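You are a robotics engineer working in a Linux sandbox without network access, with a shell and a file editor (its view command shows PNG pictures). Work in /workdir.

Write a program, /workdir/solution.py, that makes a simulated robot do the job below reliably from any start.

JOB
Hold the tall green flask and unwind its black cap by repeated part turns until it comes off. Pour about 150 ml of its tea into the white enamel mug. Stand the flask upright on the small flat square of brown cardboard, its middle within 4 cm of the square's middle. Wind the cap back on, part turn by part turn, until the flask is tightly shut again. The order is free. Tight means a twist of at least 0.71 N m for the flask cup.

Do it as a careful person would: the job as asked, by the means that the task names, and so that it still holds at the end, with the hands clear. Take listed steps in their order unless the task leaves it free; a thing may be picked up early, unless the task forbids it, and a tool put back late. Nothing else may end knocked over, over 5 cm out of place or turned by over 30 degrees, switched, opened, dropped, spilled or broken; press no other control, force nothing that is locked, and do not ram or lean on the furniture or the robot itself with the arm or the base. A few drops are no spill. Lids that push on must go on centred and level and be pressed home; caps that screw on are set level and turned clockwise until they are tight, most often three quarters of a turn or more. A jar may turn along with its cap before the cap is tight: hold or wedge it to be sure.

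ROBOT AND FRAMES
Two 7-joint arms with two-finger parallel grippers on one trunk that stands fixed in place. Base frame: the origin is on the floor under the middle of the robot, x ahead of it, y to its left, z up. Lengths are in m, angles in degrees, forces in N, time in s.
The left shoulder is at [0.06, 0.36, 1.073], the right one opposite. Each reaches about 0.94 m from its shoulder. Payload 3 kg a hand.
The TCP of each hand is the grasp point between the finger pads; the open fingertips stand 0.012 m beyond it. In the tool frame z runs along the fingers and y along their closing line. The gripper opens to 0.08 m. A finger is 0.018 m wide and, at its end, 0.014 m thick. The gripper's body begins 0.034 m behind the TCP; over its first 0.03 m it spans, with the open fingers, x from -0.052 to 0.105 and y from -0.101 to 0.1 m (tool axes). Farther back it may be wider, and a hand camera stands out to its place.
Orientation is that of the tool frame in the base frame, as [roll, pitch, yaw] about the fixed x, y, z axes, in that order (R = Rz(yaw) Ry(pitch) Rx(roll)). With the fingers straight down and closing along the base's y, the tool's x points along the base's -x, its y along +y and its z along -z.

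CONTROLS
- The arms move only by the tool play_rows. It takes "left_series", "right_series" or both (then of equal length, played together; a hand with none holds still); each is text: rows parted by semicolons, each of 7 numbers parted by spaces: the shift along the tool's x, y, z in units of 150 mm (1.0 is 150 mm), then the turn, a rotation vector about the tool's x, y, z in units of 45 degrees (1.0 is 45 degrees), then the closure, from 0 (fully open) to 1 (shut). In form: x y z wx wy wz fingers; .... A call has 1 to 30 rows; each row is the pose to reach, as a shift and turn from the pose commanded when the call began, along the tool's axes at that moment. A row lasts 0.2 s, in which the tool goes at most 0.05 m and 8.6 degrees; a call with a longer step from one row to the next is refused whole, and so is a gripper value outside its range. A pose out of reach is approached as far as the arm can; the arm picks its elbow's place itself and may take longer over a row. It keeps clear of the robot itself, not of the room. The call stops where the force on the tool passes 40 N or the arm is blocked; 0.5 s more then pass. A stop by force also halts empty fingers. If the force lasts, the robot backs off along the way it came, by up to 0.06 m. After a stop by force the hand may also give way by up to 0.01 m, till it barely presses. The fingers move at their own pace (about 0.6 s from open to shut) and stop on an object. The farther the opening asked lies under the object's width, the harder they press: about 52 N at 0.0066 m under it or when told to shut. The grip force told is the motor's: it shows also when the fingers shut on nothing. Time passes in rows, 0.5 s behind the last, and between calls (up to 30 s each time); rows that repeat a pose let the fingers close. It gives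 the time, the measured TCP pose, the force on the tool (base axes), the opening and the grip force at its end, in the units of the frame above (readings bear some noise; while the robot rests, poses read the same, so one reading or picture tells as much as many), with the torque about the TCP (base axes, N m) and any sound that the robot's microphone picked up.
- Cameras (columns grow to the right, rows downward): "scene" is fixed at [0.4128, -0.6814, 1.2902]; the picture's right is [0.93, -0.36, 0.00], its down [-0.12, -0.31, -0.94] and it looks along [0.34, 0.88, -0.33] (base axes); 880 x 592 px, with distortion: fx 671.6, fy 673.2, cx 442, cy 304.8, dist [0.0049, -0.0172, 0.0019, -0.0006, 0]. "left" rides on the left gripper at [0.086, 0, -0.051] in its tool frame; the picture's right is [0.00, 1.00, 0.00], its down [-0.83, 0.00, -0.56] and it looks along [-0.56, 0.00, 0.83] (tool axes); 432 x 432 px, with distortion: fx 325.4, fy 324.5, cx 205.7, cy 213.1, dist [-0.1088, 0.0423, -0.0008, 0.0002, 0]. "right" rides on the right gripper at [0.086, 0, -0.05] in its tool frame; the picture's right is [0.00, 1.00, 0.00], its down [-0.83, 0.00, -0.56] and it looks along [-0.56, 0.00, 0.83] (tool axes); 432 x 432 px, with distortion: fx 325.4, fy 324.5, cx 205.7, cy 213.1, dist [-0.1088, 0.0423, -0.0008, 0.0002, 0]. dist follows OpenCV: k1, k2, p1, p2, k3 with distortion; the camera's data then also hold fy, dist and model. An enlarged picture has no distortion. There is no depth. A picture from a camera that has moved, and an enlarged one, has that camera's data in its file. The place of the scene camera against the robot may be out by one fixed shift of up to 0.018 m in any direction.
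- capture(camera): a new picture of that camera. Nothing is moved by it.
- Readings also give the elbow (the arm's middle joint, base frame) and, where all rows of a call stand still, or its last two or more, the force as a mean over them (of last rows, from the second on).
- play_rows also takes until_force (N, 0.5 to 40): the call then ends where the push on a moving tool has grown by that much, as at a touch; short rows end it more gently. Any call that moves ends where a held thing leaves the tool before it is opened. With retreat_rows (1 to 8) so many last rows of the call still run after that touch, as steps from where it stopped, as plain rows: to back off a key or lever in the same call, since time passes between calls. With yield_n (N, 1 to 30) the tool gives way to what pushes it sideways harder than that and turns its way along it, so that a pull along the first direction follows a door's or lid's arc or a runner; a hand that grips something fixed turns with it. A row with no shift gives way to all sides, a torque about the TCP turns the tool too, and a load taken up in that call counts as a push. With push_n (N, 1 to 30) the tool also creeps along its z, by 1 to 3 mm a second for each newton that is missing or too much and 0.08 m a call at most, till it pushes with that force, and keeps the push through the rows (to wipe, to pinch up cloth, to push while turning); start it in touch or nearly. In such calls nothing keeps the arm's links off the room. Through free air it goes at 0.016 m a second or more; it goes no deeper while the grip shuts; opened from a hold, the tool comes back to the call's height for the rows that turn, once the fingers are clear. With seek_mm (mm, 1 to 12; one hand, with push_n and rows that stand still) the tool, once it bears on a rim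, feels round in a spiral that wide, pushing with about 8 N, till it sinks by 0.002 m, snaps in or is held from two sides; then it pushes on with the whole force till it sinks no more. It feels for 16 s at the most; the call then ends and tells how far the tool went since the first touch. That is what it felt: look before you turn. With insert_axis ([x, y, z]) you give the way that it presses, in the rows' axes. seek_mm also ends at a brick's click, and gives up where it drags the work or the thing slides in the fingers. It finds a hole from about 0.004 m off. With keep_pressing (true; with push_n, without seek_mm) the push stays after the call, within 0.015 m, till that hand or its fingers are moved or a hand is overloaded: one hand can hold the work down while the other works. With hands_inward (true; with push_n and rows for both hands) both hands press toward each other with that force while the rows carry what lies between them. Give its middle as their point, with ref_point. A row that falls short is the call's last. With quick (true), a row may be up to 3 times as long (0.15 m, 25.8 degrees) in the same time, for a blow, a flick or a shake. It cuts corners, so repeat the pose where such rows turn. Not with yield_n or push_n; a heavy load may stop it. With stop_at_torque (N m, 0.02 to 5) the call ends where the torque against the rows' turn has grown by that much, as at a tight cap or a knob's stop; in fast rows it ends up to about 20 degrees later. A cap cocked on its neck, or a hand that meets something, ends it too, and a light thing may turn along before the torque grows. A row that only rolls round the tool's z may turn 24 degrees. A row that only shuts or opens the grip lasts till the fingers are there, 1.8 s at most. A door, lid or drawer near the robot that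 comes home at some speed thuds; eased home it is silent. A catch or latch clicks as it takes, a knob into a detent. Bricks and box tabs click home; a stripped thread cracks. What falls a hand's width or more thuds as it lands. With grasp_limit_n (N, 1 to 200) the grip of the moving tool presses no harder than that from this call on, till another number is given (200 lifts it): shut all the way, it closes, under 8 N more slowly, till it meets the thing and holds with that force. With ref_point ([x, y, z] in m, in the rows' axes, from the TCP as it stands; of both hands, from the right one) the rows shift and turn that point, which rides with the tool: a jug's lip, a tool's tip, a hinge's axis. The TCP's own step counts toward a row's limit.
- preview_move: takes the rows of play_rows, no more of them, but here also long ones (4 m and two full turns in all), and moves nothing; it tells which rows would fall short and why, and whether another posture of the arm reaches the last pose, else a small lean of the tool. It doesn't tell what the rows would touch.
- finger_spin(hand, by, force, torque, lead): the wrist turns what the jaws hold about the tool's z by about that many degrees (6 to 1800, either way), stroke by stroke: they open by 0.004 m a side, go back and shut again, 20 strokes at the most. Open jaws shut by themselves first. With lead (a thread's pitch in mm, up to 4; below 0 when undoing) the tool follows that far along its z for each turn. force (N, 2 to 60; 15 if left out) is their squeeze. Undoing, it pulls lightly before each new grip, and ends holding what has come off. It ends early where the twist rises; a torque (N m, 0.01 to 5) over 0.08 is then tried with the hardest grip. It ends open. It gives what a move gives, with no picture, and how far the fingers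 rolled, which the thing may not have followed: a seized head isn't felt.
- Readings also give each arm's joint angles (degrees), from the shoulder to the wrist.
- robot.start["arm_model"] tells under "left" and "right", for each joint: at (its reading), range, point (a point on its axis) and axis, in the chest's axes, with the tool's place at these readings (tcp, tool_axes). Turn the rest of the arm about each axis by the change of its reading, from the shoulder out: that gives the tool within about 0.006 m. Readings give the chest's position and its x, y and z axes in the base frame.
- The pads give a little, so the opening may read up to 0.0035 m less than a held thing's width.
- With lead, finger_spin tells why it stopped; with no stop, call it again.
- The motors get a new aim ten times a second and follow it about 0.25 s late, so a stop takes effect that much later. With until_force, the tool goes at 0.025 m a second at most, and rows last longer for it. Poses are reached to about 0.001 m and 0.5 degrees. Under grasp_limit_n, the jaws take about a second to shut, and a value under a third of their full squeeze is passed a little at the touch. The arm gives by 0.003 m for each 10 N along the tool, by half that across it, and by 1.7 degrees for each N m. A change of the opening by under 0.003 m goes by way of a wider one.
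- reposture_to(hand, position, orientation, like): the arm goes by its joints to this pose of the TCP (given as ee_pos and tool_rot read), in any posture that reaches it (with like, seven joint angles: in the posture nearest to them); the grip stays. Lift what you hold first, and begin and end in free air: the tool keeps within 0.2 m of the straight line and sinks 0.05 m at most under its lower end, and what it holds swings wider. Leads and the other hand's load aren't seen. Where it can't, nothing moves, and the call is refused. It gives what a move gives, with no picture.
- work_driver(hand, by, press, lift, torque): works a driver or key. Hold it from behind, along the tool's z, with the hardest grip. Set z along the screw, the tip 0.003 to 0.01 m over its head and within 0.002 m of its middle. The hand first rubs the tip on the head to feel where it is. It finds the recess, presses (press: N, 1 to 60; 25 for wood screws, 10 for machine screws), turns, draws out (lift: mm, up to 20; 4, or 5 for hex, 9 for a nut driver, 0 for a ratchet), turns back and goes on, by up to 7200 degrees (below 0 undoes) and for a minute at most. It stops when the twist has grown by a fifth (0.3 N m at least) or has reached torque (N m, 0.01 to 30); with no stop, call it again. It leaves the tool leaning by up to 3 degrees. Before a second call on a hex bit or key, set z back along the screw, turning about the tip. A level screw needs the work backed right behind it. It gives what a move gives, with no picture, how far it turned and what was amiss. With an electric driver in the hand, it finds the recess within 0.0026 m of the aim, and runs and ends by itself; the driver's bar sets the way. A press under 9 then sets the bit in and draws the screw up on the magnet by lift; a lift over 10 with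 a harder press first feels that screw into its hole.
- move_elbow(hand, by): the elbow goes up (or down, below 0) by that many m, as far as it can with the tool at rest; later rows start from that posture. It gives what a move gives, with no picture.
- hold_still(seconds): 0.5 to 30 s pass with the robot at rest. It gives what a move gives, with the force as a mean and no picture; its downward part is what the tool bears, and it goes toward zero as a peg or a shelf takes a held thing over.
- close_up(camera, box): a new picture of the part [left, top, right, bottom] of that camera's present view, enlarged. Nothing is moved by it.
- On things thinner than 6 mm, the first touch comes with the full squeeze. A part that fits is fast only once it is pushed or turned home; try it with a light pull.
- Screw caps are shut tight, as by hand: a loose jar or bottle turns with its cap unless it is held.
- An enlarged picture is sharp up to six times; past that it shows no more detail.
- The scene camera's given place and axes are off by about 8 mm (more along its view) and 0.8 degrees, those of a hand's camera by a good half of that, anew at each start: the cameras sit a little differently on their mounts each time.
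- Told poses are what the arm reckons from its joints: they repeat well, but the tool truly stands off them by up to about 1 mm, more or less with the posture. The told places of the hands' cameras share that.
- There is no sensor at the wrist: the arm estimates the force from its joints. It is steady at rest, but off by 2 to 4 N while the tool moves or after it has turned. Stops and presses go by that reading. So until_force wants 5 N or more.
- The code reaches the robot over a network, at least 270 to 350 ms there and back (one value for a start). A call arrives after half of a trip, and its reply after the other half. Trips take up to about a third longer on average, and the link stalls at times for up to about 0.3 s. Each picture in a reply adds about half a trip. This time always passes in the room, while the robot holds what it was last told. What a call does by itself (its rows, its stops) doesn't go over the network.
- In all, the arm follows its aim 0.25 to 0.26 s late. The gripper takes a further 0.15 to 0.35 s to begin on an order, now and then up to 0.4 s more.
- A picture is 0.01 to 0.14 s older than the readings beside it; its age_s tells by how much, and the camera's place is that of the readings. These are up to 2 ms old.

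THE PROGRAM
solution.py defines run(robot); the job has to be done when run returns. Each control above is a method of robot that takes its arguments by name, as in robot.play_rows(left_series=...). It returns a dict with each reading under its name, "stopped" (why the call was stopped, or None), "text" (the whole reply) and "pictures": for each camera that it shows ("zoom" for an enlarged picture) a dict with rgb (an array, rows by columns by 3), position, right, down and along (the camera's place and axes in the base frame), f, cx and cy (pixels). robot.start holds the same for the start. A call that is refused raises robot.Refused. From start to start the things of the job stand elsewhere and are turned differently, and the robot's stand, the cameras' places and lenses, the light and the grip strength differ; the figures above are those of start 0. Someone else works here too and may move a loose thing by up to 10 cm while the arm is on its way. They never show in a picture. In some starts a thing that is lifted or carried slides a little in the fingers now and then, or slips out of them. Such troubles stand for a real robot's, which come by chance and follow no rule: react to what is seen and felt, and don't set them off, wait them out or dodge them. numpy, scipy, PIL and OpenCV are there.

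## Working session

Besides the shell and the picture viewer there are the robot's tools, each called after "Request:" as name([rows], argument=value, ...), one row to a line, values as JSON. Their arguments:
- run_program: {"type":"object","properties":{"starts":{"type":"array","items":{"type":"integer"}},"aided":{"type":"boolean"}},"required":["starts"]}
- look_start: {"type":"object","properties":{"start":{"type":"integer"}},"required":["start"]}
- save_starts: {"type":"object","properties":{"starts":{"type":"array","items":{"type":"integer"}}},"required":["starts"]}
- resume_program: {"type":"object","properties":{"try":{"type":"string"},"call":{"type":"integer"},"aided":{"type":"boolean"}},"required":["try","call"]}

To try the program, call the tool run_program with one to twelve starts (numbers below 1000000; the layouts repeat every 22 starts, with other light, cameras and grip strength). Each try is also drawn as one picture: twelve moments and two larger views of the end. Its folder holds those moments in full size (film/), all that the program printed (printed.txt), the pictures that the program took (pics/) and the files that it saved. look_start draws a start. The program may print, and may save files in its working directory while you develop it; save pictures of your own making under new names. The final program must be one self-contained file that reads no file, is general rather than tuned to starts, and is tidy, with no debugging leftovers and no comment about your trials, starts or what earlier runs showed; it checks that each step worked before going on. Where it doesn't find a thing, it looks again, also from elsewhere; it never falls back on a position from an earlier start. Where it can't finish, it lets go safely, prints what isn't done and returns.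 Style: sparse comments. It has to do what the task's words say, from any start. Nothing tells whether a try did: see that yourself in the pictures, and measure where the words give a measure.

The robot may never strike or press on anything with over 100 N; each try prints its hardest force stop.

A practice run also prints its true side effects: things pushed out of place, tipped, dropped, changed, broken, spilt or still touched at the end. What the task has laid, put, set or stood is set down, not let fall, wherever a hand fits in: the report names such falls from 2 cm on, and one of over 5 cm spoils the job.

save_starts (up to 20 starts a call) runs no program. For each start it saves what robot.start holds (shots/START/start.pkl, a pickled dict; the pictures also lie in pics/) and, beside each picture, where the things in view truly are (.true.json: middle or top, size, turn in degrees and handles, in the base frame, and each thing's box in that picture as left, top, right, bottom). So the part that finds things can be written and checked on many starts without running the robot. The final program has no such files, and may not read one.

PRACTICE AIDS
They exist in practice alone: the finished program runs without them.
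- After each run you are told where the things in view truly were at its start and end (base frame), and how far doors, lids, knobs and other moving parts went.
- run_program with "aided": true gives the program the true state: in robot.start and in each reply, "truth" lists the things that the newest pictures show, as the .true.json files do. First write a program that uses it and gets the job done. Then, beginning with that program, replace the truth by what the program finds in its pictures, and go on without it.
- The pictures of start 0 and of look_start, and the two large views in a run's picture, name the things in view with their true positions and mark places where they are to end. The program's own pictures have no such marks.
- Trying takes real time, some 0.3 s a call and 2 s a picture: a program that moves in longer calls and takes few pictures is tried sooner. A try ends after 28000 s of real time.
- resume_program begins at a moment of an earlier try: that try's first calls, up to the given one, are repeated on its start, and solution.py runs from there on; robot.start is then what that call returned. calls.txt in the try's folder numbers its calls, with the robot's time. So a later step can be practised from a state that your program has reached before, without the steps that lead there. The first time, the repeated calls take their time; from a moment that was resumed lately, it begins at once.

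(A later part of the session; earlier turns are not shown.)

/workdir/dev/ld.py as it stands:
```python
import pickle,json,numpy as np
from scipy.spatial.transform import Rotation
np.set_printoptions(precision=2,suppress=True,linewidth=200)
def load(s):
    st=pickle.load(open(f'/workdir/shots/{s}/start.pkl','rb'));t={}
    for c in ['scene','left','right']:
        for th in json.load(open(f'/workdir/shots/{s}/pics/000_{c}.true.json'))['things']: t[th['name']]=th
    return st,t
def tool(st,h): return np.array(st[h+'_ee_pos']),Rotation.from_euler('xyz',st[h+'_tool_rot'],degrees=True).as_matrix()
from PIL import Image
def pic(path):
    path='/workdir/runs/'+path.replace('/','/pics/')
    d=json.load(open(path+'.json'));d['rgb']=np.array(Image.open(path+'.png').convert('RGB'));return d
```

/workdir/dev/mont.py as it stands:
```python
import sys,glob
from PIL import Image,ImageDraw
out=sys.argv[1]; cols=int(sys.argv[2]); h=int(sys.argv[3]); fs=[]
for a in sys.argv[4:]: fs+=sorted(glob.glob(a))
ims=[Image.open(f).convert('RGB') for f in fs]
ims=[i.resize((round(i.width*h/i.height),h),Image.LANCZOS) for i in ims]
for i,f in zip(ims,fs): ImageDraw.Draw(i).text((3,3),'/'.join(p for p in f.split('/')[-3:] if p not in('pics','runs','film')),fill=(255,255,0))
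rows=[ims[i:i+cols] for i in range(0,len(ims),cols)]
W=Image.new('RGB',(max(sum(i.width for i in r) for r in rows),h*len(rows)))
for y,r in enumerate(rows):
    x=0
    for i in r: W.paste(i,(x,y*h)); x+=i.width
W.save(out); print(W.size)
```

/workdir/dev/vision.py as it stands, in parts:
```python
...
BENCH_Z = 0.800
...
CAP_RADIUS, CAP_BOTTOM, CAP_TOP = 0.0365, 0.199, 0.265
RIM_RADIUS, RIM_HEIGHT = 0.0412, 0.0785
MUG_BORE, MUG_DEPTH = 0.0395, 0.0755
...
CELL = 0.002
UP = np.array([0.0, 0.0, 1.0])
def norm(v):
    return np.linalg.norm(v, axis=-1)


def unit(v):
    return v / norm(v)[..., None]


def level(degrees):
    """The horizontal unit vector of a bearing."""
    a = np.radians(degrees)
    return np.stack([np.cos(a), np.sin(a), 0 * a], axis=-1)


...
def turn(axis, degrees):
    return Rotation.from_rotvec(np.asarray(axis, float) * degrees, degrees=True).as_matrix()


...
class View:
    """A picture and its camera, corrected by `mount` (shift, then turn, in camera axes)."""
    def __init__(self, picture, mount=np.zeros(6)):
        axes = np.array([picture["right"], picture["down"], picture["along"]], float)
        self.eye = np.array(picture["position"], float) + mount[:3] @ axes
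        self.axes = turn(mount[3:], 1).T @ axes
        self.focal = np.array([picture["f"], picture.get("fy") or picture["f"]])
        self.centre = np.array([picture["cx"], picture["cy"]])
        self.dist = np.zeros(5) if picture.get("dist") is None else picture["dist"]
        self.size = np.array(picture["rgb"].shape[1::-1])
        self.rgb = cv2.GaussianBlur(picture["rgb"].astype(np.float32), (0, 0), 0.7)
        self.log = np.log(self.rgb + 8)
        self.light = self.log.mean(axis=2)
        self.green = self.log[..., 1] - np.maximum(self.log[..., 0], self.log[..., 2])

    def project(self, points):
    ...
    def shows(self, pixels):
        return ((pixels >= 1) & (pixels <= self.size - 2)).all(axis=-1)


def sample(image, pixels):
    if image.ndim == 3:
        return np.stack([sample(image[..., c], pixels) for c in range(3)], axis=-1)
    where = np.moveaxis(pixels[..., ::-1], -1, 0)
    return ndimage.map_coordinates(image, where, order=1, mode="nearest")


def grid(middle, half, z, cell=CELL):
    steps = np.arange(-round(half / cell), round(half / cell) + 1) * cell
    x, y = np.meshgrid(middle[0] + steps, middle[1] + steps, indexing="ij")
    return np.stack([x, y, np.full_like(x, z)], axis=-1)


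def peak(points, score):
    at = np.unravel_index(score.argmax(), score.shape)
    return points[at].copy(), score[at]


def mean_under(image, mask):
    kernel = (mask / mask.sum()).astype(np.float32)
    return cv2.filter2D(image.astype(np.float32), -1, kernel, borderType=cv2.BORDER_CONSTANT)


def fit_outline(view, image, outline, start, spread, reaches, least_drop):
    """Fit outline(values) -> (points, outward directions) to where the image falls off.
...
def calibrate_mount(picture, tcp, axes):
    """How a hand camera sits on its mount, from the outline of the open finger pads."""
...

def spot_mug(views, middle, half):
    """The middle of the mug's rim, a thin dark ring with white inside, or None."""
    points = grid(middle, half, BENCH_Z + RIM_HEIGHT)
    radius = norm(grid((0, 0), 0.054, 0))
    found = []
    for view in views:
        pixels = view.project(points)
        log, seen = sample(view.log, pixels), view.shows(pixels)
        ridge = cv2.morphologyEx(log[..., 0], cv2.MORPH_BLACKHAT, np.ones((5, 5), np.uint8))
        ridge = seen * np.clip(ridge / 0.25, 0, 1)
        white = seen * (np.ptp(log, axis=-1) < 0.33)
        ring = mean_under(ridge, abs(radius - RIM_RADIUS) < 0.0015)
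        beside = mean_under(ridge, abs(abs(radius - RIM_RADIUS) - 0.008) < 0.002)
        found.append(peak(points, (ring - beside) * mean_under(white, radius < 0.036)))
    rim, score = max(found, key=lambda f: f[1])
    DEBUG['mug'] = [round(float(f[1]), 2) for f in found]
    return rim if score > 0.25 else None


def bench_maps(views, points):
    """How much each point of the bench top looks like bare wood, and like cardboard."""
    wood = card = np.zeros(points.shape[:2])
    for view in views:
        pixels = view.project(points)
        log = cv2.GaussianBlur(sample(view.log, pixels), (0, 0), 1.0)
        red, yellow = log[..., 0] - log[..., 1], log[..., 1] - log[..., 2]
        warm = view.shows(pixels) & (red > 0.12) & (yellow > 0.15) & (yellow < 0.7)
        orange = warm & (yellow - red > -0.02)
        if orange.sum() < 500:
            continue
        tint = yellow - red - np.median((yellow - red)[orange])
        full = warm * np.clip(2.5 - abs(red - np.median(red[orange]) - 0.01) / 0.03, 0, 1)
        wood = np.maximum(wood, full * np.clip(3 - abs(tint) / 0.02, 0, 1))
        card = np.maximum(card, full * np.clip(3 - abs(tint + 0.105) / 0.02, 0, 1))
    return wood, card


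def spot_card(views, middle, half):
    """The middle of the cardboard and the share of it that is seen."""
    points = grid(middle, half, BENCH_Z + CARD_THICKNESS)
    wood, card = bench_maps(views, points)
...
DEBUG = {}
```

View /workdir/start0/pics/000_scene.png

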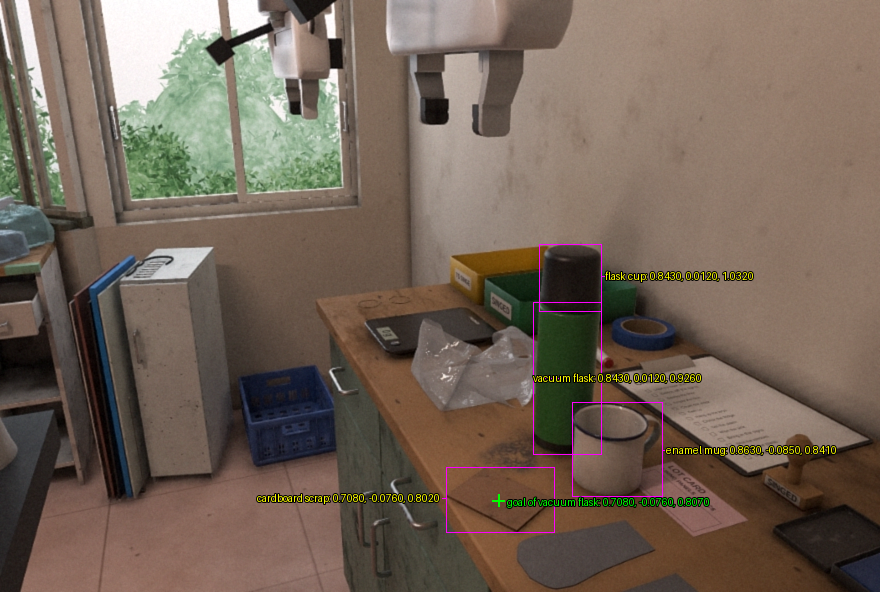

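```bash
cd /workdir/dev; cat > t3.py <<'E'
from vision import *
from ld import *
SL=np.array([0.06,0.36]);SR=np.array([0.06,-0.36])
for s in range(40):
    st,t=load(s)
    F=np.array(t['vacuum flask']['centre'][:2]);M=np.array(t['enamel mug']['centre'])-0.016*level(t['enamel mug']['yaw']);C=np.array(t['cardboard scrap']['centre'][:2]);M=M[:2]
    print(s,'F',F.round(3).tolist(),'M',M.round(3).tolist(),t['enamel mug']['yaw'],'C',C.round(3).tolist(),'FM %.3f CM %.3f FC %.3f'%(norm(F-M),norm(C-M),norm(F-C)),'dL F %.3f C %.3f'%(norm(F-SL),norm(C-SL)),'dR F %.3f C %.3f'%(norm(F-SR),norm(C-SR)), np.round(st['left_ee_pos'],2),np.round(st['right_ee_pos'],2),np.round(st['pictures']['scene']['position'],2))
E
python3 t3.py; cd ..; python3 dev/mont.py pics/a.png 4 400 runs/009_start1/pics/073_left.png runs/009_start1/pics/074_zoom.png runs/009_start1/pics/082_zoom.png runs/009_start1/pics/086_zoom.png runs/009_start1/pics/091_zoom.png runs/009_start1/pics/096_zoom.png runs/009_start1/pics/101_zoom.png runs/009_start1/pics/103_zoom.png
```

```text
0 F [0.843, 0.012] M [0.847, -0.085] 0.0 C [0.708, -0.076] FM 0.097 CM 0.139 FC 0.161 dL F 0.857 C 0.781 dR F 0.867 C 0.708 [0.56 0.21 1.23] [ 0.58 -0.26  1.25] [ 0.41 -0.68  1.29]
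1 F [0.633, -0.114] M [0.797, -0.135] 0.0 C [0.858, -0.018] FM 0.165 CM 0.132 FC 0.245 dL F 0.744 C 0.883 dR F 0.624 C 0.868 [0.5  0.16 1.26] [ 0.52 -0.25  1.22] [0.35 0.67 1.18]
2 F [0.837, -0.026] M [0.797, -0.135] 0.0 C [0.665, -0.103] FM 0.116 CM 0.136 FC 0.188 dL F 0.868 C 0.762 dR F 0.846 C 0.657 [0.61 0.2  1.24] [ 0.47 -0.25  1.26] [ 0.76 -0.74  1.33]
3 F [0.854, 0.015] M [0.847, -0.135] 0.0 C [0.695, -0.079] FM 0.150 CM 0.162 FC 0.185 dL F 0.866 C 0.772 dR F 0.878 C 0.694 [0.65 0.22 1.23] [ 0.53 -0.2   1.28] [ 0.42 -0.69  1.23]
4 F [0.775, -0.006] M [0.747, -0.135] 0.0 C [0.596, -0.115] FM 0.132 CM 0.152 FC 0.210 dL F 0.803 C 0.716 dR F 0.798 C 0.589 [0.58 0.16 1.24] [ 0.58 -0.3   1.29] [0.26 0.94 1.34]
5 F [0.749, -0.032] M [0.747, -0.185] 0.0 C [0.624, -0.145] FM 0.153 CM 0.129 FC 0.169 dL F 0.793 C 0.757 dR F 0.763 C 0.604 [0.56 0.17 1.26] [ 0.63 -0.31  1.19] [ 0.77 -0.77  1.22]
6 F [0.9, -0.005] M [0.847, -0.135] 0.0 C [0.771, -0.019] FM 0.140 CM 0.139 FC 0.130 dL F 0.916 C 0.806 dR F 0.912 C 0.789 [0.56 0.27 1.28] [ 0.54 -0.29  1.21] [ 0.8  -0.76  1.38]
7 F [0.735, -0.023] M [0.747, -0.135] 0.0 C [0.612, -0.034] FM 0.113 CM 0.169 FC 0.123 dL F 0.776 C 0.678 dR F 0.754 C 0.641 [0.61 0.21 1.29] [ 0.51 -0.32  1.29] [ 0.74 -0.8   1.26]
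8 F [0.774, -0.071] M [0.747, -0.185] 0.0 C [0.608, -0.143] FM 0.117 CM 0.145 FC 0.181 dL F 0.834 C 0.744 dR F 0.770 C 0.589 [0.51 0.14 1.29] [ 0.55 -0.35  1.27] [ 0.34 -0.82  1.18]
9 F [0.623, -0.123] M [0.747, -0.135] 0.0 C [0.649, 0.0] FM 0.125 CM 0.167 FC 0.126 dL F 0.742 C 0.690 dR F 0.611 C 0.690 [0.55 0.18 1.22] [ 0.49 -0.3   1.26] [0.62 0.69 1.16]
10 F [0.779, -0.022] M [0.797, -0.135] 0.0 C [0.654, -0.049] FM 0.114 CM 0.167 FC 0.128 dL F 0.814 C 0.721 dR F 0.794 C 0.670 [0.59 0.25 1.24] [ 0.52 -0.24  1.25] [ 0.77 -0.68  1.36]
11 F [0.557, -0.5] M [0.469, -0.588] -45.0 C [0.448, -0.393] FM 0.124 CM 0.196 FC 0.153 dL F 0.993 C 0.847 dR F 0.516 C 0.389 [ 0.48 -0.05  1.22] [ 0.35 -0.39  1.28] [ 0.01 -0.93  1.21]
12 F [0.729, -0.058] M [0.747, -0.185] 0.0 C [0.591, -0.118] FM 0.128 CM 0.170 FC 0.150 dL F 0.789 C 0.714 dR F 0.734 C 0.584 [0.56 0.21 1.21] [ 0.56 -0.41  1.27] [ 0.94 -0.78  1.27]
13 F [0.812, 0.014] M [0.797, -0.135] 0.0 C [0.652, -0.106] FM 0.150 CM 0.148 FC 0.200 dL F 0.828 C 0.753 dR F 0.840 C 0.644 [0.64 0.26 1.27] [ 0.63 -0.29  1.22] [0.17 0.55 1.3 ]
14 F [0.777, -0.134] M [0.747, -0.235] 0.0 C [0.628, -0.139] FM 0.105 CM 0.153 FC 0.149 dL F 0.871 C 0.756 dR F 0.752 C 0.609 [0.48 0.06 1.28] [ 0.54 -0.36  1.22] [ 0.76 -0.86  1.24]
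15 F [0.765, -0.033] M [0.747, -0.185] 0.0 C [0.645, -0.177] FM 0.153 CM 0.102 FC 0.187 dL F 0.807 C 0.794 dR F 0.777 C 0.613 [0.56 0.18 1.25] [ 0.5  -0.32  1.2 ] [ 0.78 -0.73  1.35]
16 F [0.881, -0.02] M [0.797, -0.135] 0.0 C [0.711, -0.002] FM 0.142 CM 0.158 FC 0.171 dL F 0.905 C 0.745 dR F 0.889 C 0.743 [0.61 0.2  1.2 ] [ 0.62 -0.27  1.27] [0.99 0.6  1.29]
17 F [0.661, -0.12] M [0.797, -0.135] 0.0 C [0.87, 0.007] FM 0.137 CM 0.160 FC 0.245 dL F 0.769 C 0.884 dR F 0.647 C 0.889 [0.57 0.13 1.26] [ 0.61 -0.33  1.27] [0.98 0.62 1.26]
18 F [0.646, -0.049] M [0.747, -0.185] 0.0 C [0.604, -0.191] FM 0.169 CM 0.143 FC 0.148 dL F 0.715 C 0.774 dR F 0.663 C 0.570 [0.53 0.15 1.19] [ 0.46 -0.26  1.19] [ 0.92 -0.69  1.22]
19 F [0.608, -0.135] M [0.747, -0.135] 0.0 C [0.695, 0.013] FM 0.139 CM 0.157 FC 0.172 dL F 0.738 C 0.724 dR F 0.592 C 0.736 [0.48 0.1  1.23] [ 0.53 -0.31  1.24] [0.2  0.89 1.37]
20 F [0.574, -0.466] M [0.504, -0.553] -45.0 C [0.45, -0.411] FM 0.112 CM 0.152 FC 0.136 dL F 0.973 C 0.864 dR F 0.525 C 0.393 [ 0.48 -0.03  1.19] [ 0.4  -0.47  1.22] [ 0.1  -0.93  1.27]
21 F [0.742, -0.028] M [0.797, -0.185] 0.0 C [0.646, -0.115] FM 0.166 CM 0.166 FC 0.130 dL F 0.785 C 0.754 dR F 0.759 C 0.635 [0.5  0.19 1.28] [ 0.51 -0.25  1.23] [ 1.05 -0.65  1.25]
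22 F [0.843, 0.012] M [0.847, -0.085] 0.0 C [0.708, -0.076] FM 0.097 CM 0.139 FC 0.161 dL F 0.857 C 0.781 dR F 0.867 C 0.708 [0.5  0.19 1.19] [ 0.61 -0.31  1.26] [ 1.09 -0.65  1.33]
23 F [0.633, -0.114] M [0.797, -0.135] 0.0 C [0.858, -0.018] FM 0.165 CM 0.132 FC 0.245 dL F 0.744 C 0.883 dR F 0.624 C 0.868 [0.61 0.16 1.21] [ 0.53 -0.38  1.29] [0.97 0.61 1.21]
24 F [0.837, -0.026] M [0.797, -0.135] 0.0 C [0.665, -0.103] FM 0.116 CM 0.136 FC 0.188 dL F 0.868 C 0.762 dR F 0.846 C 0.657 [0.52 0.22 1.27] [ 0.57 -0.26  1.25] [ 0.49 -0.71  1.33]
25 F [0.854, 0.015] M [0.847, -0.135] 0.0 C [0.695, -0.079] FM 0.150 CM 0.162 FC 0.185 dL F 0.866 C 0.772 dR F 0.878 C 0.694 [0.59 0.26 1.22] [ 0.55 -0.2   1.23] [ 0.83 -0.68  1.23]
26 F [0.775, -0.006] M [0.747, -0.135] 0.0 C [0.596, -0.115] FM 0.132 CM 0.152 FC 0.210 dL F 0.803 C 0.716 dR F 0.798 C 0.589 [0.49 0.21 1.19] [ 0.48 -0.23  1.27] [ 0.63 -0.73  1.26]
27 F [0.749, -0.032] M [0.747, -0.185] 0.0 C [0.624, -0.145] FM 0.153 CM 0.129 FC 0.169 dL F 0.793 C 0.757 dR F 0.763 C 0.604 [0.47 0.12 1.29] [ 0.5  -0.26  1.27] [ 0.68 -0.8   1.21]
28 F [0.9, -0.005] M [0.847, -0.135] 0.0 C [0.771, -0.019] FM 0.140 CM 0.139 FC 0.130 dL F 0.916 C 0.806 dR F 0.912 C 0.789 [0.51 0.19 1.25] [ 0.49 -0.2   1.25] [ 1.04 -0.68  1.27]
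29 F [0.735, -0.023] M [0.747, -0.135] 0.0 C [0.612, -0.034] FM 0.113 CM 0.169 FC 0.123 dL F 0.776 C 0.678 dR F 0.754 C 0.641 [0.59 0.22 1.26] [ 0.5  -0.23  1.2 ] [ 0.86 -0.67  1.17]
30 F [0.774, -0.071] M [0.747, -0.185] 0.0 C [0.608, -0.143] FM 0.117 CM 0.145 FC 0.181 dL F 0.834 C 0.744 dR F 0.770 C 0.589 [0.55 0.2  1.2 ] [ 0.57 -0.29  1.24] [ 0.78 -0.7   1.32]
31 F [0.623, -0.123] M [0.747, -0.135] 0.0 C [0.649, 0.0] FM 0.125 CM 0.167 FC 0.126 dL F 0.742 C 0.690 dR F 0.611 C 0.690 [0.64 0.19 1.2 ] [ 0.43 -0.31  1.27] [0.48 0.66 1.35]
32 F [0.779, -0.022] M [0.797, -0.135] 0.0 C [0.654, -0.049] FM 0.114 CM 0.167 FC 0.128 dL F 0.814 C 0.721 dR F 0.794 C 0.670 [0.56 0.18 1.2 ] [ 0.6  -0.3   1.25] [ 0.92 -0.7   1.29]
33 F [0.557, -0.5] M [0.469, -0.588] -45.0 C [0.448, -0.393] FM 0.124 CM 0.196 FC 0.153 dL F 0.993 C 0.847 dR F 0.516 C 0.389 [ 0.48 -0.01  1.22] [ 0.34 -0.44  1.21] [-0.11 -0.82  1.24]
34 F [0.729, -0.058] M [0.747, -0.185] 0.0 C [0.591, -0.118] FM 0.128 CM 0.170 FC 0.150 dL F 0.789 C 0.714 dR F 0.734 C 0.584 [0.65 0.15 1.2 ] [ 0.56 -0.27  1.2 ] [ 0.07 -0.56  1.16]
35 F [0.812, 0.014] M [0.797, -0.135] 0.0 C [0.652, -0.106] FM 0.150 CM 0.148 FC 0.200 dL F 0.828 C 0.753 dR F 0.840 C 0.644 [0.56 0.19 1.2 ] [ 0.5  -0.2   1.21] [ 0.8  -0.7   1.19]
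36 F [0.777, -0.134] M [0.747, -0.235] 0.0 C [0.628, -0.139] FM 0.105 CM 0.153 FC 0.149 dL F 0.871 C 0.756 dR F 0.752 C 0.609 [0.53 0.13 1.25] [ 0.48 -0.36  1.28] [0.37 0.6  1.27]
37 F [0.765, -0.033] M [0.747, -0.185] 0.0 C [0.645, -0.177] FM 0.153 CM 0.102 FC 0.187 dL F 0.807 C 0.794 dR F 0.777 C 0.613 [0.5  0.19 1.18] [ 0.51 -0.24  1.23] [ 0.75 -0.72  1.27]
38 F [0.881, -0.02] M [0.797, -0.135] 0.0 C [0.711, -0.002] FM 0.142 CM 0.158 FC 0.171 dL F 0.905 C 0.745 dR F 0.889 C 0.743 [0.59 0.25 1.28] [ 0.56 -0.25  1.2 ] [ 0.99 -0.66  1.31]
39 F [0.661, -0.12] M [0.797, -0.135] 0.0 C [0.87, 0.007] FM 0.137 CM 0.160 FC 0.245 dL F 0.769 C 0.884 dR F 0.647 C 0.889 [0.54 0.15 1.19] [ 0.57 -0.31  1.2 ] [1.03 0.61 1.25]
(1600, 800)
```

View /workdir/pics/a.png

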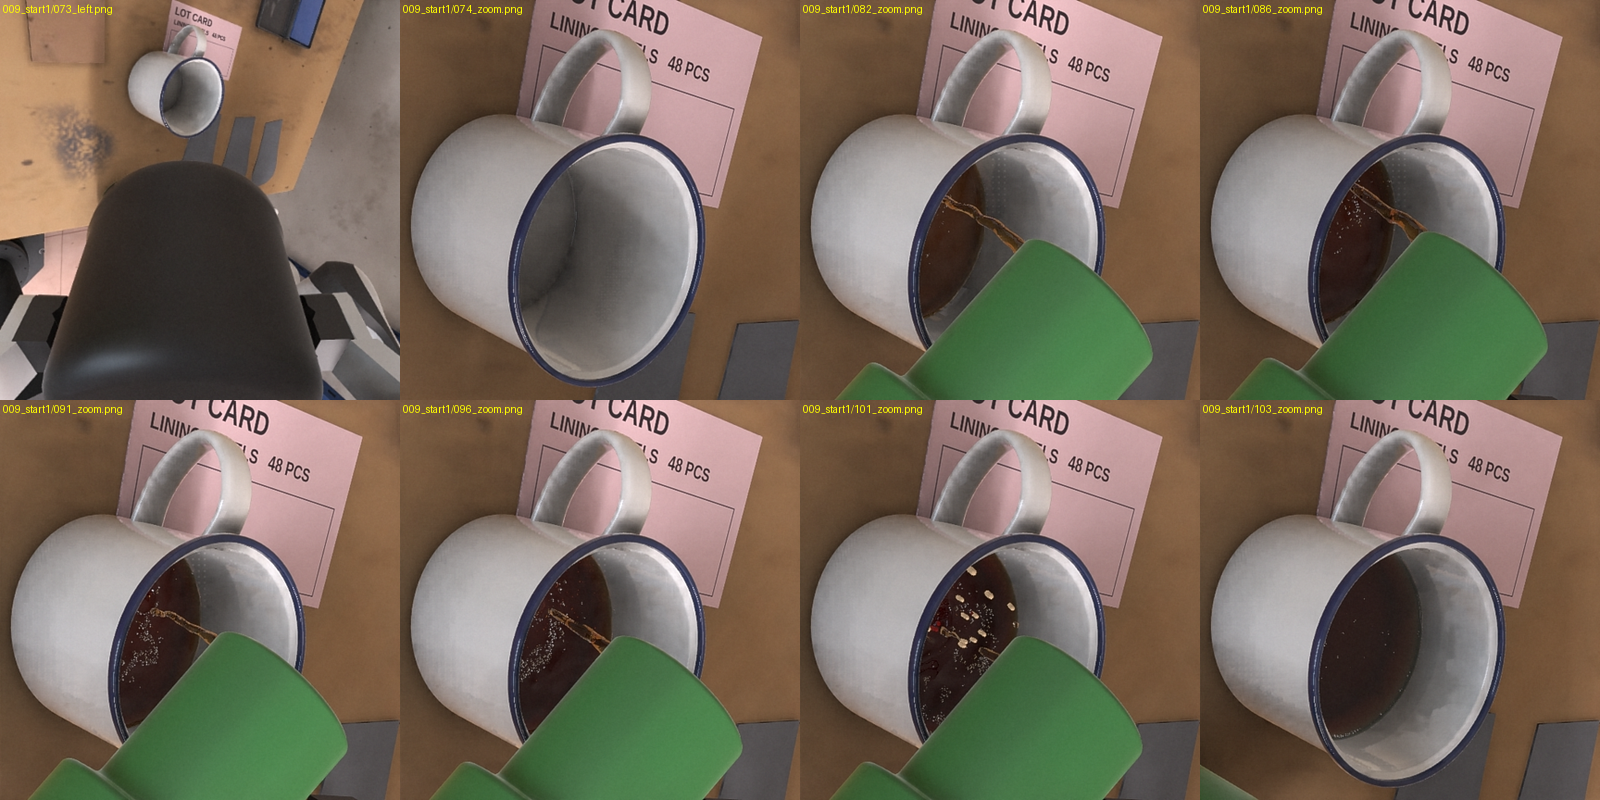

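```bash
cd /workdir; cat dev/e1.py dev/e2.py; ls runs/00[3-7]_start1/pics runs/010_start1/pics | grep -v json | tr '\n' ' '; python3 dev/mont.py pics/a.png 4 400 runs/003_start1/pics/003_right.png runs/003_start1/pics/006_right.png runs/009_start1/pics/108_right.png runs/009_start1/pics/112_left.png $(ls runs/003_start1/pics/*left.png runs/004_start1/pics/*left.png runs/007_start1/pics/*left.png| head -4)
```

```text
def run(robot):
    g=Rig(robot)
    print(robot.start['truth'])
    F=np.array([0.633,-0.114,0.95]); psi=np.radians(65); R=side(psi)
    sc=robot.start['pictures']['scene']; u,v=proj(sc,F+[0,0,0.0]); box=[u-160,v-150,u+160,v+150]
    g.zoom('scene',box)
    g.repost('right',F-0.16*R[:,2]+0.1*Z,R,[-30,25,40,130,105,60,15])
    g.cap('right');g.cap('scene')
    g.move('right',F-0.1*R[:,2],R)
    g.cap('right')
    g.move('right',F-0.005*R[:,2],R,step=0.01,until_force=8)
    r=g.call('capture',camera='scene'); print(r.get('truth'))
    g.grip('right',1)
    g.zoom('scene',box)
    g.move('left',[F[0],F[1],1.16],down(psi))
    g.cap('left')
    g.move('left',[F[0],F[1],1.042],down(psi),step=0.015,until_force=8)
    g.grip('left',1)
    r=g.call('capture',camera='scene'); print(r.get('truth'))
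    g.cap('left')
def run(robot):
    g=Rig(robot)
    F=np.array([0.633,-0.114,0.95]); psi=np.radians(65)
    g.grip('left',0)
    g.move('left',[F[0],F[1],1.12])
    g.move('left',[F[0],F[1],1.12],down(psi-np.radians(110)),turn=8)
    g.move('left',[F[0],F[1],1.12],down(psi-np.radians(220)),turn=8)
    g.move('left',[F[0],F[1],1.045],down(psi-np.radians(220)),step=0.015)
    g.grip('left',1)
    for i in range(8):
        if i==0:
            for k in range(4): rows(g,'left',[[0,0,0,0,0,-2.5,1]])
            rows(g,'left',[[0,0,0,0,0,-a*70/4,1] for a in range(1,5)])
        else: rows(g,'left',[[0,0,0,0,0,-a*20,1] for a in range(1,5)])
        truth(g)
        f0=g.now['left_wrist_force'][2]
        rows(g,'left',[[0,0,-0.003,0,0,0,1]]*3)
        if f0-g.now['left_wrist_force'][2]<3: break
        rows(g,'left',[[0,0,0.003,0,0,0,1],[0,0,0.003,0,0,0,0]]+[[0,0,0.003,0,0,a*20,0] for a in range(1,5)]+[[0,0,0.003,0,0,80,1]])
    truth(g)
runs/003_start1/pics: 000_left.png 000_right.png 000_scene.png 001_zoom.png 003_right.png 004_scene.png 006_right.png 009_scene.png 011_zoom.png 014_left.png 018_scene.png 019_left.png  runs/004_start1/pics: 021_left.png 036_scene.png 041_scene.png 046_scene.png 051_scene.png 056_scene.png 061_scene.png 063_scene.png  runs/005_start1/pics: 048_scene.png 049_zoom.png 050_right.png 052_left.png 053_zoom.png 056_left.png 057_zoom.png  runs/006_start1/pics: 067_scene.png 069_scene.png 070_zoom.png 071_right.png 073_left.png 074_zoom.png 077_left.png 078_zoom.png 086_scene.png 089_zoom.png 093_zoom.png 097_zoom.png 100_zoom.png 101_scene.png  runs/007_start1/pics: 071_left.png 072_zoom.png 079_zoom.png 081_zoom.png 084_zoom.png 086_zoom.png 089_zoom.png 091_zoom.png 093_zoom.png 096_zoom.png 098_zoom.png 099_scene.png 100_zoom.png 101_scene.png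  runs/010_start1/pics: 070_scene.png 071_left.png 072_zoom.png (1600, 800)
```

View /workdir/pics/a.png

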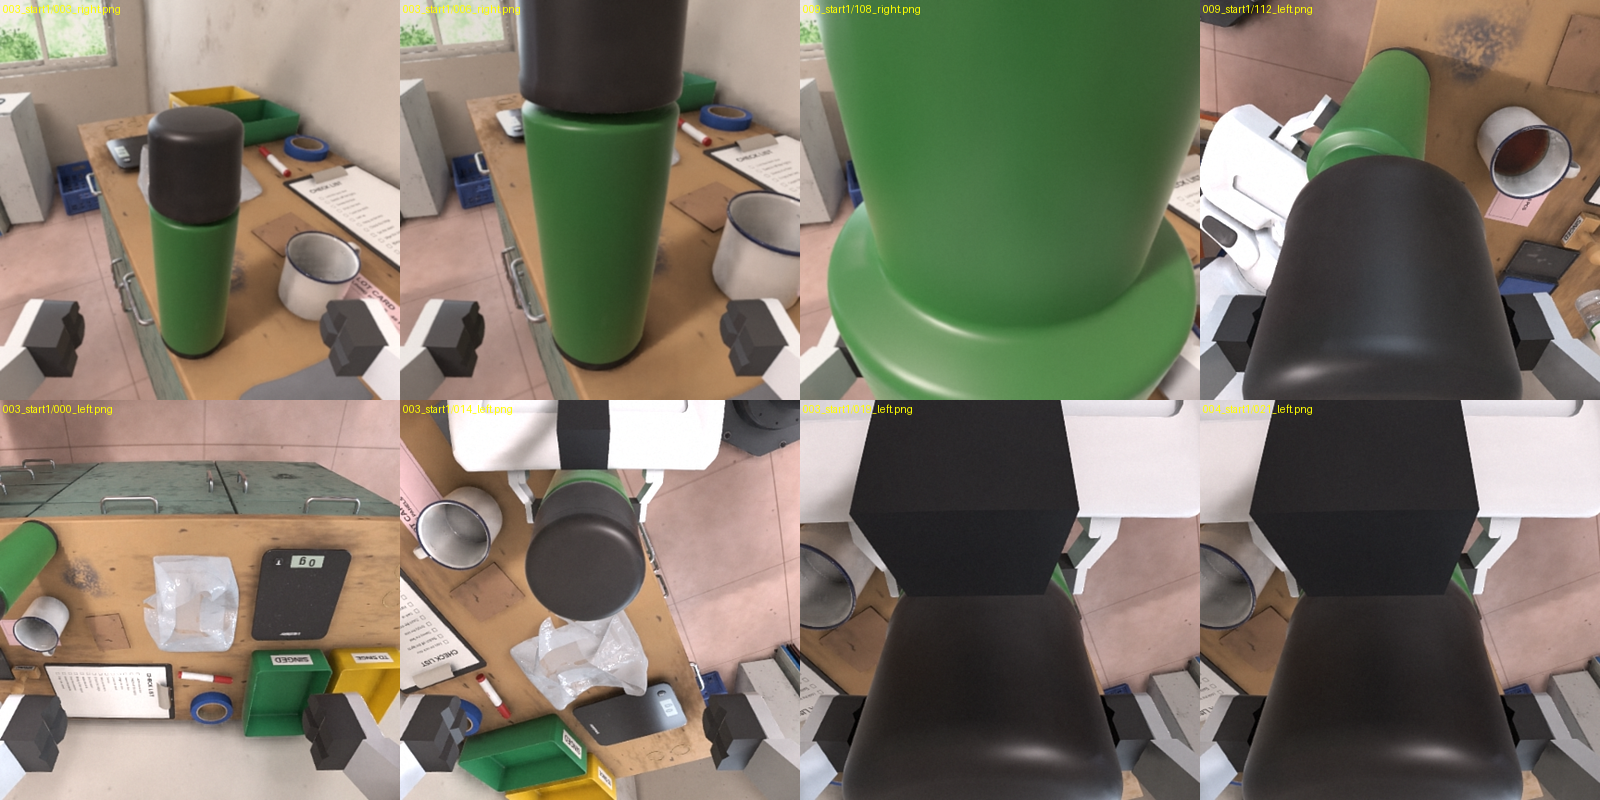

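```bash
cd /workdir/dev; python3 - <<'E'
s=open('vision.py').read()
a=s.index('def spot_mug'); b=s.index('def bench_maps')
s=s[:a]+'''def spot_mug(views, middle, half):
    """The middle of the mug's rim, a thin dark blue ring with white inside, or None."""
    margin = 26
    points = grid(middle, half + margin * CELL, BENCH_Z + RIM_HEIGHT)
    inner = np.s_[margin:-margin, margin:-margin]
    found = []
    for view in views:
        pixels = view.project(points)
        log = sample(view.log, pixels)
        red = np.where(view.shows(pixels), log[..., 0], np.nan)
        blue, white = log[..., 2] - log[..., 0], np.ptp(log, axis=-1) < 0.33
        score = 0
        for way in level(np.arange(0, 360, 15.0)):
            def at(image, radius):
                shift = np.c_[np.eye(2), -way[1::-1] * radius / CELL]
                return cv2.warpAffine(image.astype(np.float32), shift, image.shape)[inner]

            ring, inside = at(red, RIM_RADIUS), at(red, RIM_RADIUS - 0.005)
            dark = np.minimum(inside, at(red, RIM_RADIUS + 0.005) + 0.05) - ring
            bluer = at(blue, RIM_RADIUS) - at(blue, RIM_RADIUS - 0.005)
            score = score + np.nan_to_num(np.clip(dark / 0.2, 0, 1)) * at(white, RIM_RADIUS - 0.008) \\
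                * np.clip(0.7 + bluer / 0.1, 0, 1) / 24
        found.append(peak(points[inner], score))
    rim, score = max(found, key=lambda f: f[1])
    DEBUG['mug'] = [round(float(f[1]), 2) for f in found]
    return rim if score > 0.42 else None


def fit_rim(view, rim, height_spread=1e-4):
    """The middle of the mug's rim, refined, or None. Its height follows only from its size."""
    ways = level(np.arange(0, 360, 6.0))

    def outline(middle):
        points = middle + RIM_RADIUS * ways
        across = unit(np.cross(np.cross(UP, ways), points - view.eye))
        return np.vstack([points + RIM_TUBE * across, points - RIM_TUBE * across]), np.vstack([across, -across])

    reach = max(3, round(0.003 * view.focal[0] / norm(rim - view.eye)))
    image = view.log[..., 2] - 2 * view.log[..., 0]
    middle, share = fit_outline(view, image, outline, rim, [0.01, 0.01, height_spread], (reach, 3), 0.15)
    DEBUG['rim'] = share
    return middle if share > 0.3 else None


'''+s[b:]
s=s.replace("RIM_RADIUS, RIM_HEIGHT = 0.0412, 0.0785","RIM_RADIUS, RIM_TUBE, RIM_HEIGHT = 0.0418, 0.0014, 0.0790")
open('vision.py','w').write(s)
E
cat > t2.py <<'E'
from vision import *
from ld import *
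import time
Z=[]
for s in range(40):
    st,t=load(s)
    cal={h:calibrate_mount(st['pictures'][h],*tool(st,h)) for h in('left','right')}
    V=[View(st['pictures'][h],cal[h][0]) for h in cal]
    T=np.array(t['enamel mug']['centre'])-0.016*level(t['enamel mug']['yaw']);T[2]=BENCH_Z+RIM_HEIGHT
    t0=time.time();m=spot_mug(V,T,0.4);t0=time.time()-t0;a=DEBUG['mug'];spot_mug(V,T+turn(UP,t['enamel mug']['yaw'])@[0.1,0.38,0],0.28);b=DEBUG['mug'];spot_mug(V,T+turn(UP,t['enamel mug']['yaw'])@[0.1,-0.38,0],0.28)
    print(s,None if m is None else((m-T)[:2]*1000).round(),a,max(b+DEBUG['mug']),end=' | ' if s%3<2 else '\n')
    ways=level(np.arange(0,360,5.))
    for v,sc in zip(V,a):
        if sc>0.7:
            from scipy.optimize import minimize
            m=spot_mug([v],T,0.03)
            r=minimize(lambda x:sample(v.log[...,0],v.project(m+np.r_[x[:2],0]/1000+x[2]/1000*ways)).mean(),[0.1,0.1,42],method='Powell').x
            Z.append(np.r_[(m-T)[:2]*1000+r[:2],r[2]])
print(t0);print(np.mean(Z,0),np.std(Z,0),len(Z))
E
python3 t2.py
```

```text
0 [228. 344.] [0.56, 0.21] 0.56 | 1 [244. 346.] [0.46, 0.16] 0.46 | 2 [262. 356.] [0.43, 0.18] 0.43
3 [248. 356.] [0.47, 0.15] 0.47 | 4 [258. 346.] [0.53, 0.23] 0.53 | 5 [260. 350.] [0.48, 0.25] 0.48
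6 [250. 360.] [0.47, 0.19] 0.47 | 7 [262. 354.] [0.47, 0.29] 0.47 | 8 None [0.41, 0.2] 0.41
9 [248. 342.] [0.52, 0.17] 0.52 | 10 [252. 358.] [0.46, 0.17] 0.46 | 11 None [0.12, 0.12] 0.36
12 [240. 366.] [0.52, 0.17] 0.52 | 13 [260. 360.] [0.54, 0.29] 0.54 | 14 [236. 352.] [0.48, 0.13] 0.48
15 [256. 360.] [0.49, 0.15] 0.49 | 16 [240. 354.] [0.53, 0.14] 0.53 | 17 [246. 340.] [0.5, 0.23] 0.5
18 [244. 358.] [0.55, 0.18] 0.55 | 19 [234. 336.] [0.47, 0.28] 0.47 | 20 [396.  30.] [0.13, 0.53] 0.52
21 None [0.42, 0.16] 0.42 | 22 [216. 342.] [0.55, 0.15] 0.55 | 23 [252. 350.] [0.49, 0.22] 0.49
24 [244. 354.] [0.54, 0.24] 0.54 | 25 [242. 358.] [0.52, 0.17] 0.52 | 26 [228. 354.] [0.58, 0.2] 0.58
27 [250. 350.] [0.46, 0.14] 0.46 | 28 [252. 352.] [0.47, 0.17] 0.47 | 29 [264. 358.] [0.47, 0.15] 0.47
30 [240. 358.] [0.51, 0.2] 0.51 | 31 [260. 350.] [0.53, 0.17] 0.53 | 32 [246. 352.] [0.5, 0.31] 0.5
33 None [0.07, 0.25] 0.16 | 34 [256. 354.] [0.52, 0.18] 0.52 | 35 [238. 352.] [0.53, 0.17] 0.53
36 [246. 358.] [0.5, 0.24] 0.5 | 37 [244. 360.] [0.55, 0.21] 0.55 | 38 [262. 356.] [0.45, 0.22] 0.45
39 [244. 342.] [0.46, 0.2] 0.46 | 0.2531294822692871
nan nan 0
numpy/_core/fromnumeric.py:3860: RuntimeWarning: Mean of empty slice.
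  return _methods._mean(a, axis=axis, dtype=dtype,
numpy/_core/_methods.py:144: RuntimeWarning: invalid value encountered in scalar divide
  ret = ret.dtype.type(ret / rcount)
numpy/_core/_methods.py:222: RuntimeWarning: Degrees of freedom <= 0 for slice
  ret = _var(a, axis=axis, dtype=dtype, out=out, ddof=ddof,
numpy/_core/_methods.py:180: RuntimeWarning: invalid value encountered in divide
  arrmean = um.true_divide(arrmean, div, out=arrmean,
numpy/_core/_methods.py:214: RuntimeWarning: invalid value encountered in scalar divide
  ret = ret.dtype.type(ret / rcount)
```

```bash
cd /workdir/dev; cat > t4.py <<'E'
from vision import *
from ld import *
from scipy.optimize import minimize
ims=[];Z=[]
for s in range(40):
    st,t=load(s)
    cal={h:calibrate_mount(st['pictures'][h],*tool(st,h)) for h in('left','right')}
    V=[View(st['pictures'][h],cal[h][0]) for h in cal]
    T=np.array(t['enamel mug']['centre'])-0.016*level(t['enamel mug']['yaw']);T[2]=BENCH_Z+RIM_HEIGHT
    v=V[1]
    ways=level(np.arange(0,360,5.))
    best=min(((sample(v.log[...,0],v.project(T+np.r_[a,b,0]/1000+r/1000*ways)).mean(),a,b,r) for a in range(-8,9,2) for b in range(-8,9,2) for r in range(40,48)))
    r=minimize(lambda x:sample(v.log[...,0],v.project(T+np.r_[x[:2],0]/1000+x[2]/1000*ways)).mean(),best[1:],method='Nelder-Mead').x;Z.append(r)
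    if s<6:
      for v in V:
        im=sample(v.rgb,v.project(grid(T,0.06,T[2],0.0005))).astype(np.uint8).copy()
        for w in ways[::3]: cv2.circle(im,(int(120+w[1]*83.6),int(120+w[0]*83.6)),1,(255,0,0),-1)
        ims.append(im)
print(np.array(Z).round(1).tolist(),np.median(Z,0))
Image.fromarray(np.vstack([np.hstack(ims[::2]),np.hstack(ims[1::2])])).save('../pics/a.png')
E
python3 t4.py
```

```text
[[1.1, 2.0, 44.2], [3.2, -1.3, 43.3], [1.7, -0.0, 43.7], [1.2, 0.0, 42.9], [5.1, -9.1, 43.2], [1.3, -1.8, 43.3], [-7.6, -1.6, 43.1], [4.9, 0.0, 43.9], [1.8, 0.0, 44.3], [4.5, 74.2, -0.0], [6.8, -5.0, 43.4], [3.7, -2.1, 40.7], [0.0, -1.2, 43.1], [-1.1, 0.0, 43.2], [-31.7, 37.8, -0.0], [0.0, -1.3, 43.1], [6.0, -3.4, 43.5], [0.0, -3.9, 42.7], [0.8, -0.9, 43.4], [0.1, 0.7, 42.9], [0.0, -0.0, 43.2], [2.8, -0.9, 43.2], [0.0, 8.0, 47.6], [1.8, 0.0, 43.6], [0.0, -1.8, 43.7], [-1.3, 0.0, 43.2], [-1.8, 0.0, 43.0], [3.8, 1.2, 43.2], [0.0, -1.8, 43.3], [1.8, 1.4, 43.2], [-1.9, -2.6, 43.2], [3.8, 1.0, 43.4], [0.0, 2.1, 43.5], [-0.5, 0.1, 43.1], [2.5, -2.2, 43.3], [-0.6, -0.6, 42.9], [3.3, 1.0, 44.1], [-2.4, 0.0, 43.0], [0.0, 1.3, 43.2], [0.0, -0.0, 43.1]] [ 0.42  0.   43.19]
```

View /workdir/pics/a.png

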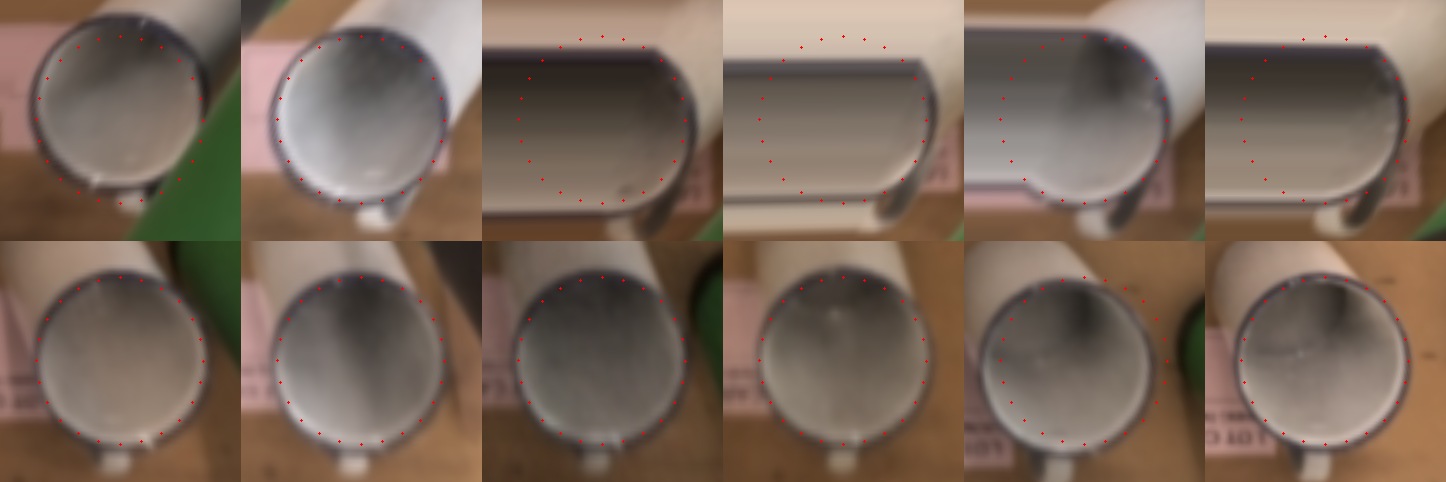

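```bash
cd /workdir/dev; python3 - <<'E'
s=open('vision.py').read()
a=s.index('def spot_mug'); b=s.index('def fit_rim')
s=s[:a]+'''def spot_mug(views, middle, half):
    """The middle of the mug's rim, a thin dark blue ring with white inside, or None."""
    margin = 26
    points = grid(middle, half + margin * CELL, BENCH_Z + RIM_HEIGHT)
    inner = np.s_[margin:-margin, margin:-margin]

    def around(image, radius):
        shifts = [np.c_[np.eye(2), -radius / CELL * way[1::-1]] for way in level(np.arange(0, 360, 15))]
        return np.array([cv2.warpAffine(np.float32(image), s, image.shape)[inner] for s in shifts])

    found = []
    for view in views:
        pixels = view.project(points)
        navy = sample(view.navy, pixels)
        white = view.shows(pixels) & (np.ptp(sample(view.log, pixels), axis=-1) < P['w'])
        beside = np.maximum(around(navy, RIM_RADIUS - 0.005), around(navy, RIM_RADIUS + 0.005))
        ridge = np.clip((around(navy, RIM_RADIUS) - beside) / P['t'], 0, 1)
        found.append(peak(points[inner], (ridge * around(white, RIM_RADIUS - 0.01)).mean(axis=0)))
    rim, score = max(found, key=lambda f: f[1])
    DEBUG['mug'] = [round(float(f[1]), 2) for f in found]
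    return rim if score > 0.42 else None


'''+s[b:]+"P={}\n"
s=s.replace("0.0418, 0.0014, 0.0790","0.043, 0.0014, 0.079")
s=s.replace("""        self.green =""","""        self.navy = self.log[..., 2] - P['k'] * self.log[..., 0]
        self.green =""")
s=s.replace("    image = view.log[..., 2] - 2 * view.log[..., 0]\n","").replace("fit_outline(view, image, outline, rim","fit_outline(view, view.navy, outline, rim")
open('vision.py','w').write(s)
E
cat > t2.py <<'E'
from vision import *
from ld import *
import os
P['k']=1.5
if not os.path.exists('cal.pkl'):
    pickle.dump([{h:calibrate_mount(st['pictures'][h],*tool(st,h))[0] for h in('left','right')} for st in (load(s)[0] for s in range(40))],open('cal.pkl','wb'))
CAL=pickle.load(open('cal.pkl','rb'))
for k,w,th in [(1,0.5,0.08),(1.3,0.5,0.1),(1.6,0.5,0.12),(1.3,0.42,0.1),(1.3,0.5,0.06)]:
  P.update(k=k,w=w,t=th);R=[]
  for s in range(40):
    st,t=load(s)
    V=[View(st['pictures'][h],CAL[s][h]) for h in CAL[s]]
    T=np.array(t['enamel mug']['centre'])-0.016*level(t['enamel mug']['yaw']);T[2]=BENCH_Z+RIM_HEIGHT
    m=spot_mug(V,T,0.03);a=DEBUG['mug'];spot_mug(V,T+turn(UP,t['enamel mug']['yaw'])@[0.1,0.38,0],0.28);b=DEBUG['mug'];spot_mug(V,T+turn(UP,t['enamel mug']['yaw'])@[0.1,-0.38,0],0.28)
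    R.append([max(a),max(b+DEBUG['mug'])])
  R=np.array(R);print(P,np.sort(R[:,0])[:8],np.argsort(R[:,0])[:4],np.sort(R[:,1])[-6:])
E
python3 t2.py
```

```text
{'k': 1, 'w': 0.5, 't': 0.08} [0.12 0.13 0.13 0.15 0.16 0.16 0.17 0.19] [ 3  7  6 26] [0.68 0.68 0.69 0.69 0.72 0.81]
{'k': 1.3, 'w': 0.5, 't': 0.1} [0.15 0.16 0.17 0.21 0.23 0.23 0.23 0.24] [31 11  3 29] [0.67 0.67 0.67 0.67 0.68 0.81]
{'k': 1.6, 'w': 0.5, 't': 0.12} [0.25 0.26 0.27 0.33 0.36 0.36 0.38 0.38] [ 3 31  9 29] [0.65 0.66 0.66 0.66 0.67 0.81]
{'k': 1.3, 'w': 0.42, 't': 0.1} [0.15 0.16 0.17 0.21 0.23 0.23 0.23 0.24] [31 11  3 29] [0.66 0.66 0.66 0.67 0.68 0.8 ]
{'k': 1.3, 'w': 0.5, 't': 0.06} [0.22 0.22 0.24 0.3  0.31 0.32 0.33 0.35] [ 3 31 11  6] [0.67 0.68 0.68 0.68 0.71 0.81]
```

```bash
cd /workdir/dev; python3 - <<'E'
s=open('vision.py').read()
s=s.replace("""        beside = np.maximum(around(navy, RIM_RADIUS - 0.005), around(navy, RIM_RADIUS + 0.005))
""","""        beside = np.maximum(around(navy, RIM_RADIUS - P['d']), around(navy, RIM_RADIUS + P['d']) - P['o'])
        log = sample(view.log, pixels)
        plain = mean_under(log[..., 2] - log[..., 0] < 0.35, norm(grid((0, 0), 0.05, 0)) < 0.05)
        plain = np.clip(plain * 8 - 6.6, 0, 1)[inner]
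""").replace("RIM_RADIUS - 0.01)).mean(axis=0)))","RIM_RADIUS - 0.01)).mean(axis=0) * plain))")
open('vision.py','w').write(s)
s=open('t2.py').read()
s=s.replace("for k,w,th in [(1,0.5,0.08),(1.3,0.5,0.1),(1.6,0.5,0.12),(1.3,0.42,0.1),(1.3,0.5,0.06)]","for k,w,th,d,o in [(2,0.55,0.12,0.005,0),(2,0.55,0.12,0.004,0),(3,0.55,0.2,0.004,0),(2,0.55,0.07,0.004,0),(3,0.55,0.12,0.004,0),(2,0.55,0.07,0.003,0)]").replace("t=th)","t=th,d=d,o=o)")
open('t2.py','w').write(s)
E
python3 t2.py
```

```text
{'k': 2, 'w': 0.55, 't': 0.12, 'd': 0.005, 'o': 0} [0.34 0.35 0.45 0.46 0.47 0.53 0.54 0.55] [ 9 31 21  3] [0.32 0.33 0.33 0.33 0.33 0.35]
{'k': 2, 'w': 0.55, 't': 0.12, 'd': 0.004, 'o': 0} [0.31 0.32 0.39 0.42 0.42 0.44 0.48 0.53] [31  9 21  3] [0.27 0.28 0.28 0.29 0.29 0.29]
{'k': 3, 'w': 0.55, 't': 0.2, 'd': 0.004, 'o': 0} [0.4  0.45 0.54 0.54 0.54 0.56 0.57 0.58] [ 9 31 11  3] [0.3  0.3  0.3  0.31 0.34 0.36]
{'k': 2, 'w': 0.55, 't': 0.07, 'd': 0.004, 'o': 0} [0.39 0.4  0.48 0.5  0.51 0.51 0.59 0.59] [31  9  3 29] [0.32 0.33 0.34 0.35 0.35 0.36]
{'k': 3, 'w': 0.55, 't': 0.12, 'd': 0.004, 'o': 0} [0.44 0.51 0.62 0.62 0.64 0.64 0.65 0.66] [ 9 31 22 11] [0.34 0.35 0.36 0.37 0.39 0.4 ]
{'k': 2, 'w': 0.55, 't': 0.07, 'd': 0.003, 'o': 0} [0.31 0.36 0.39 0.4  0.42 0.43 0.44 0.51] [31  9 21 29] [0.25 0.26 0.26 0.27 0.29 0.32]
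```

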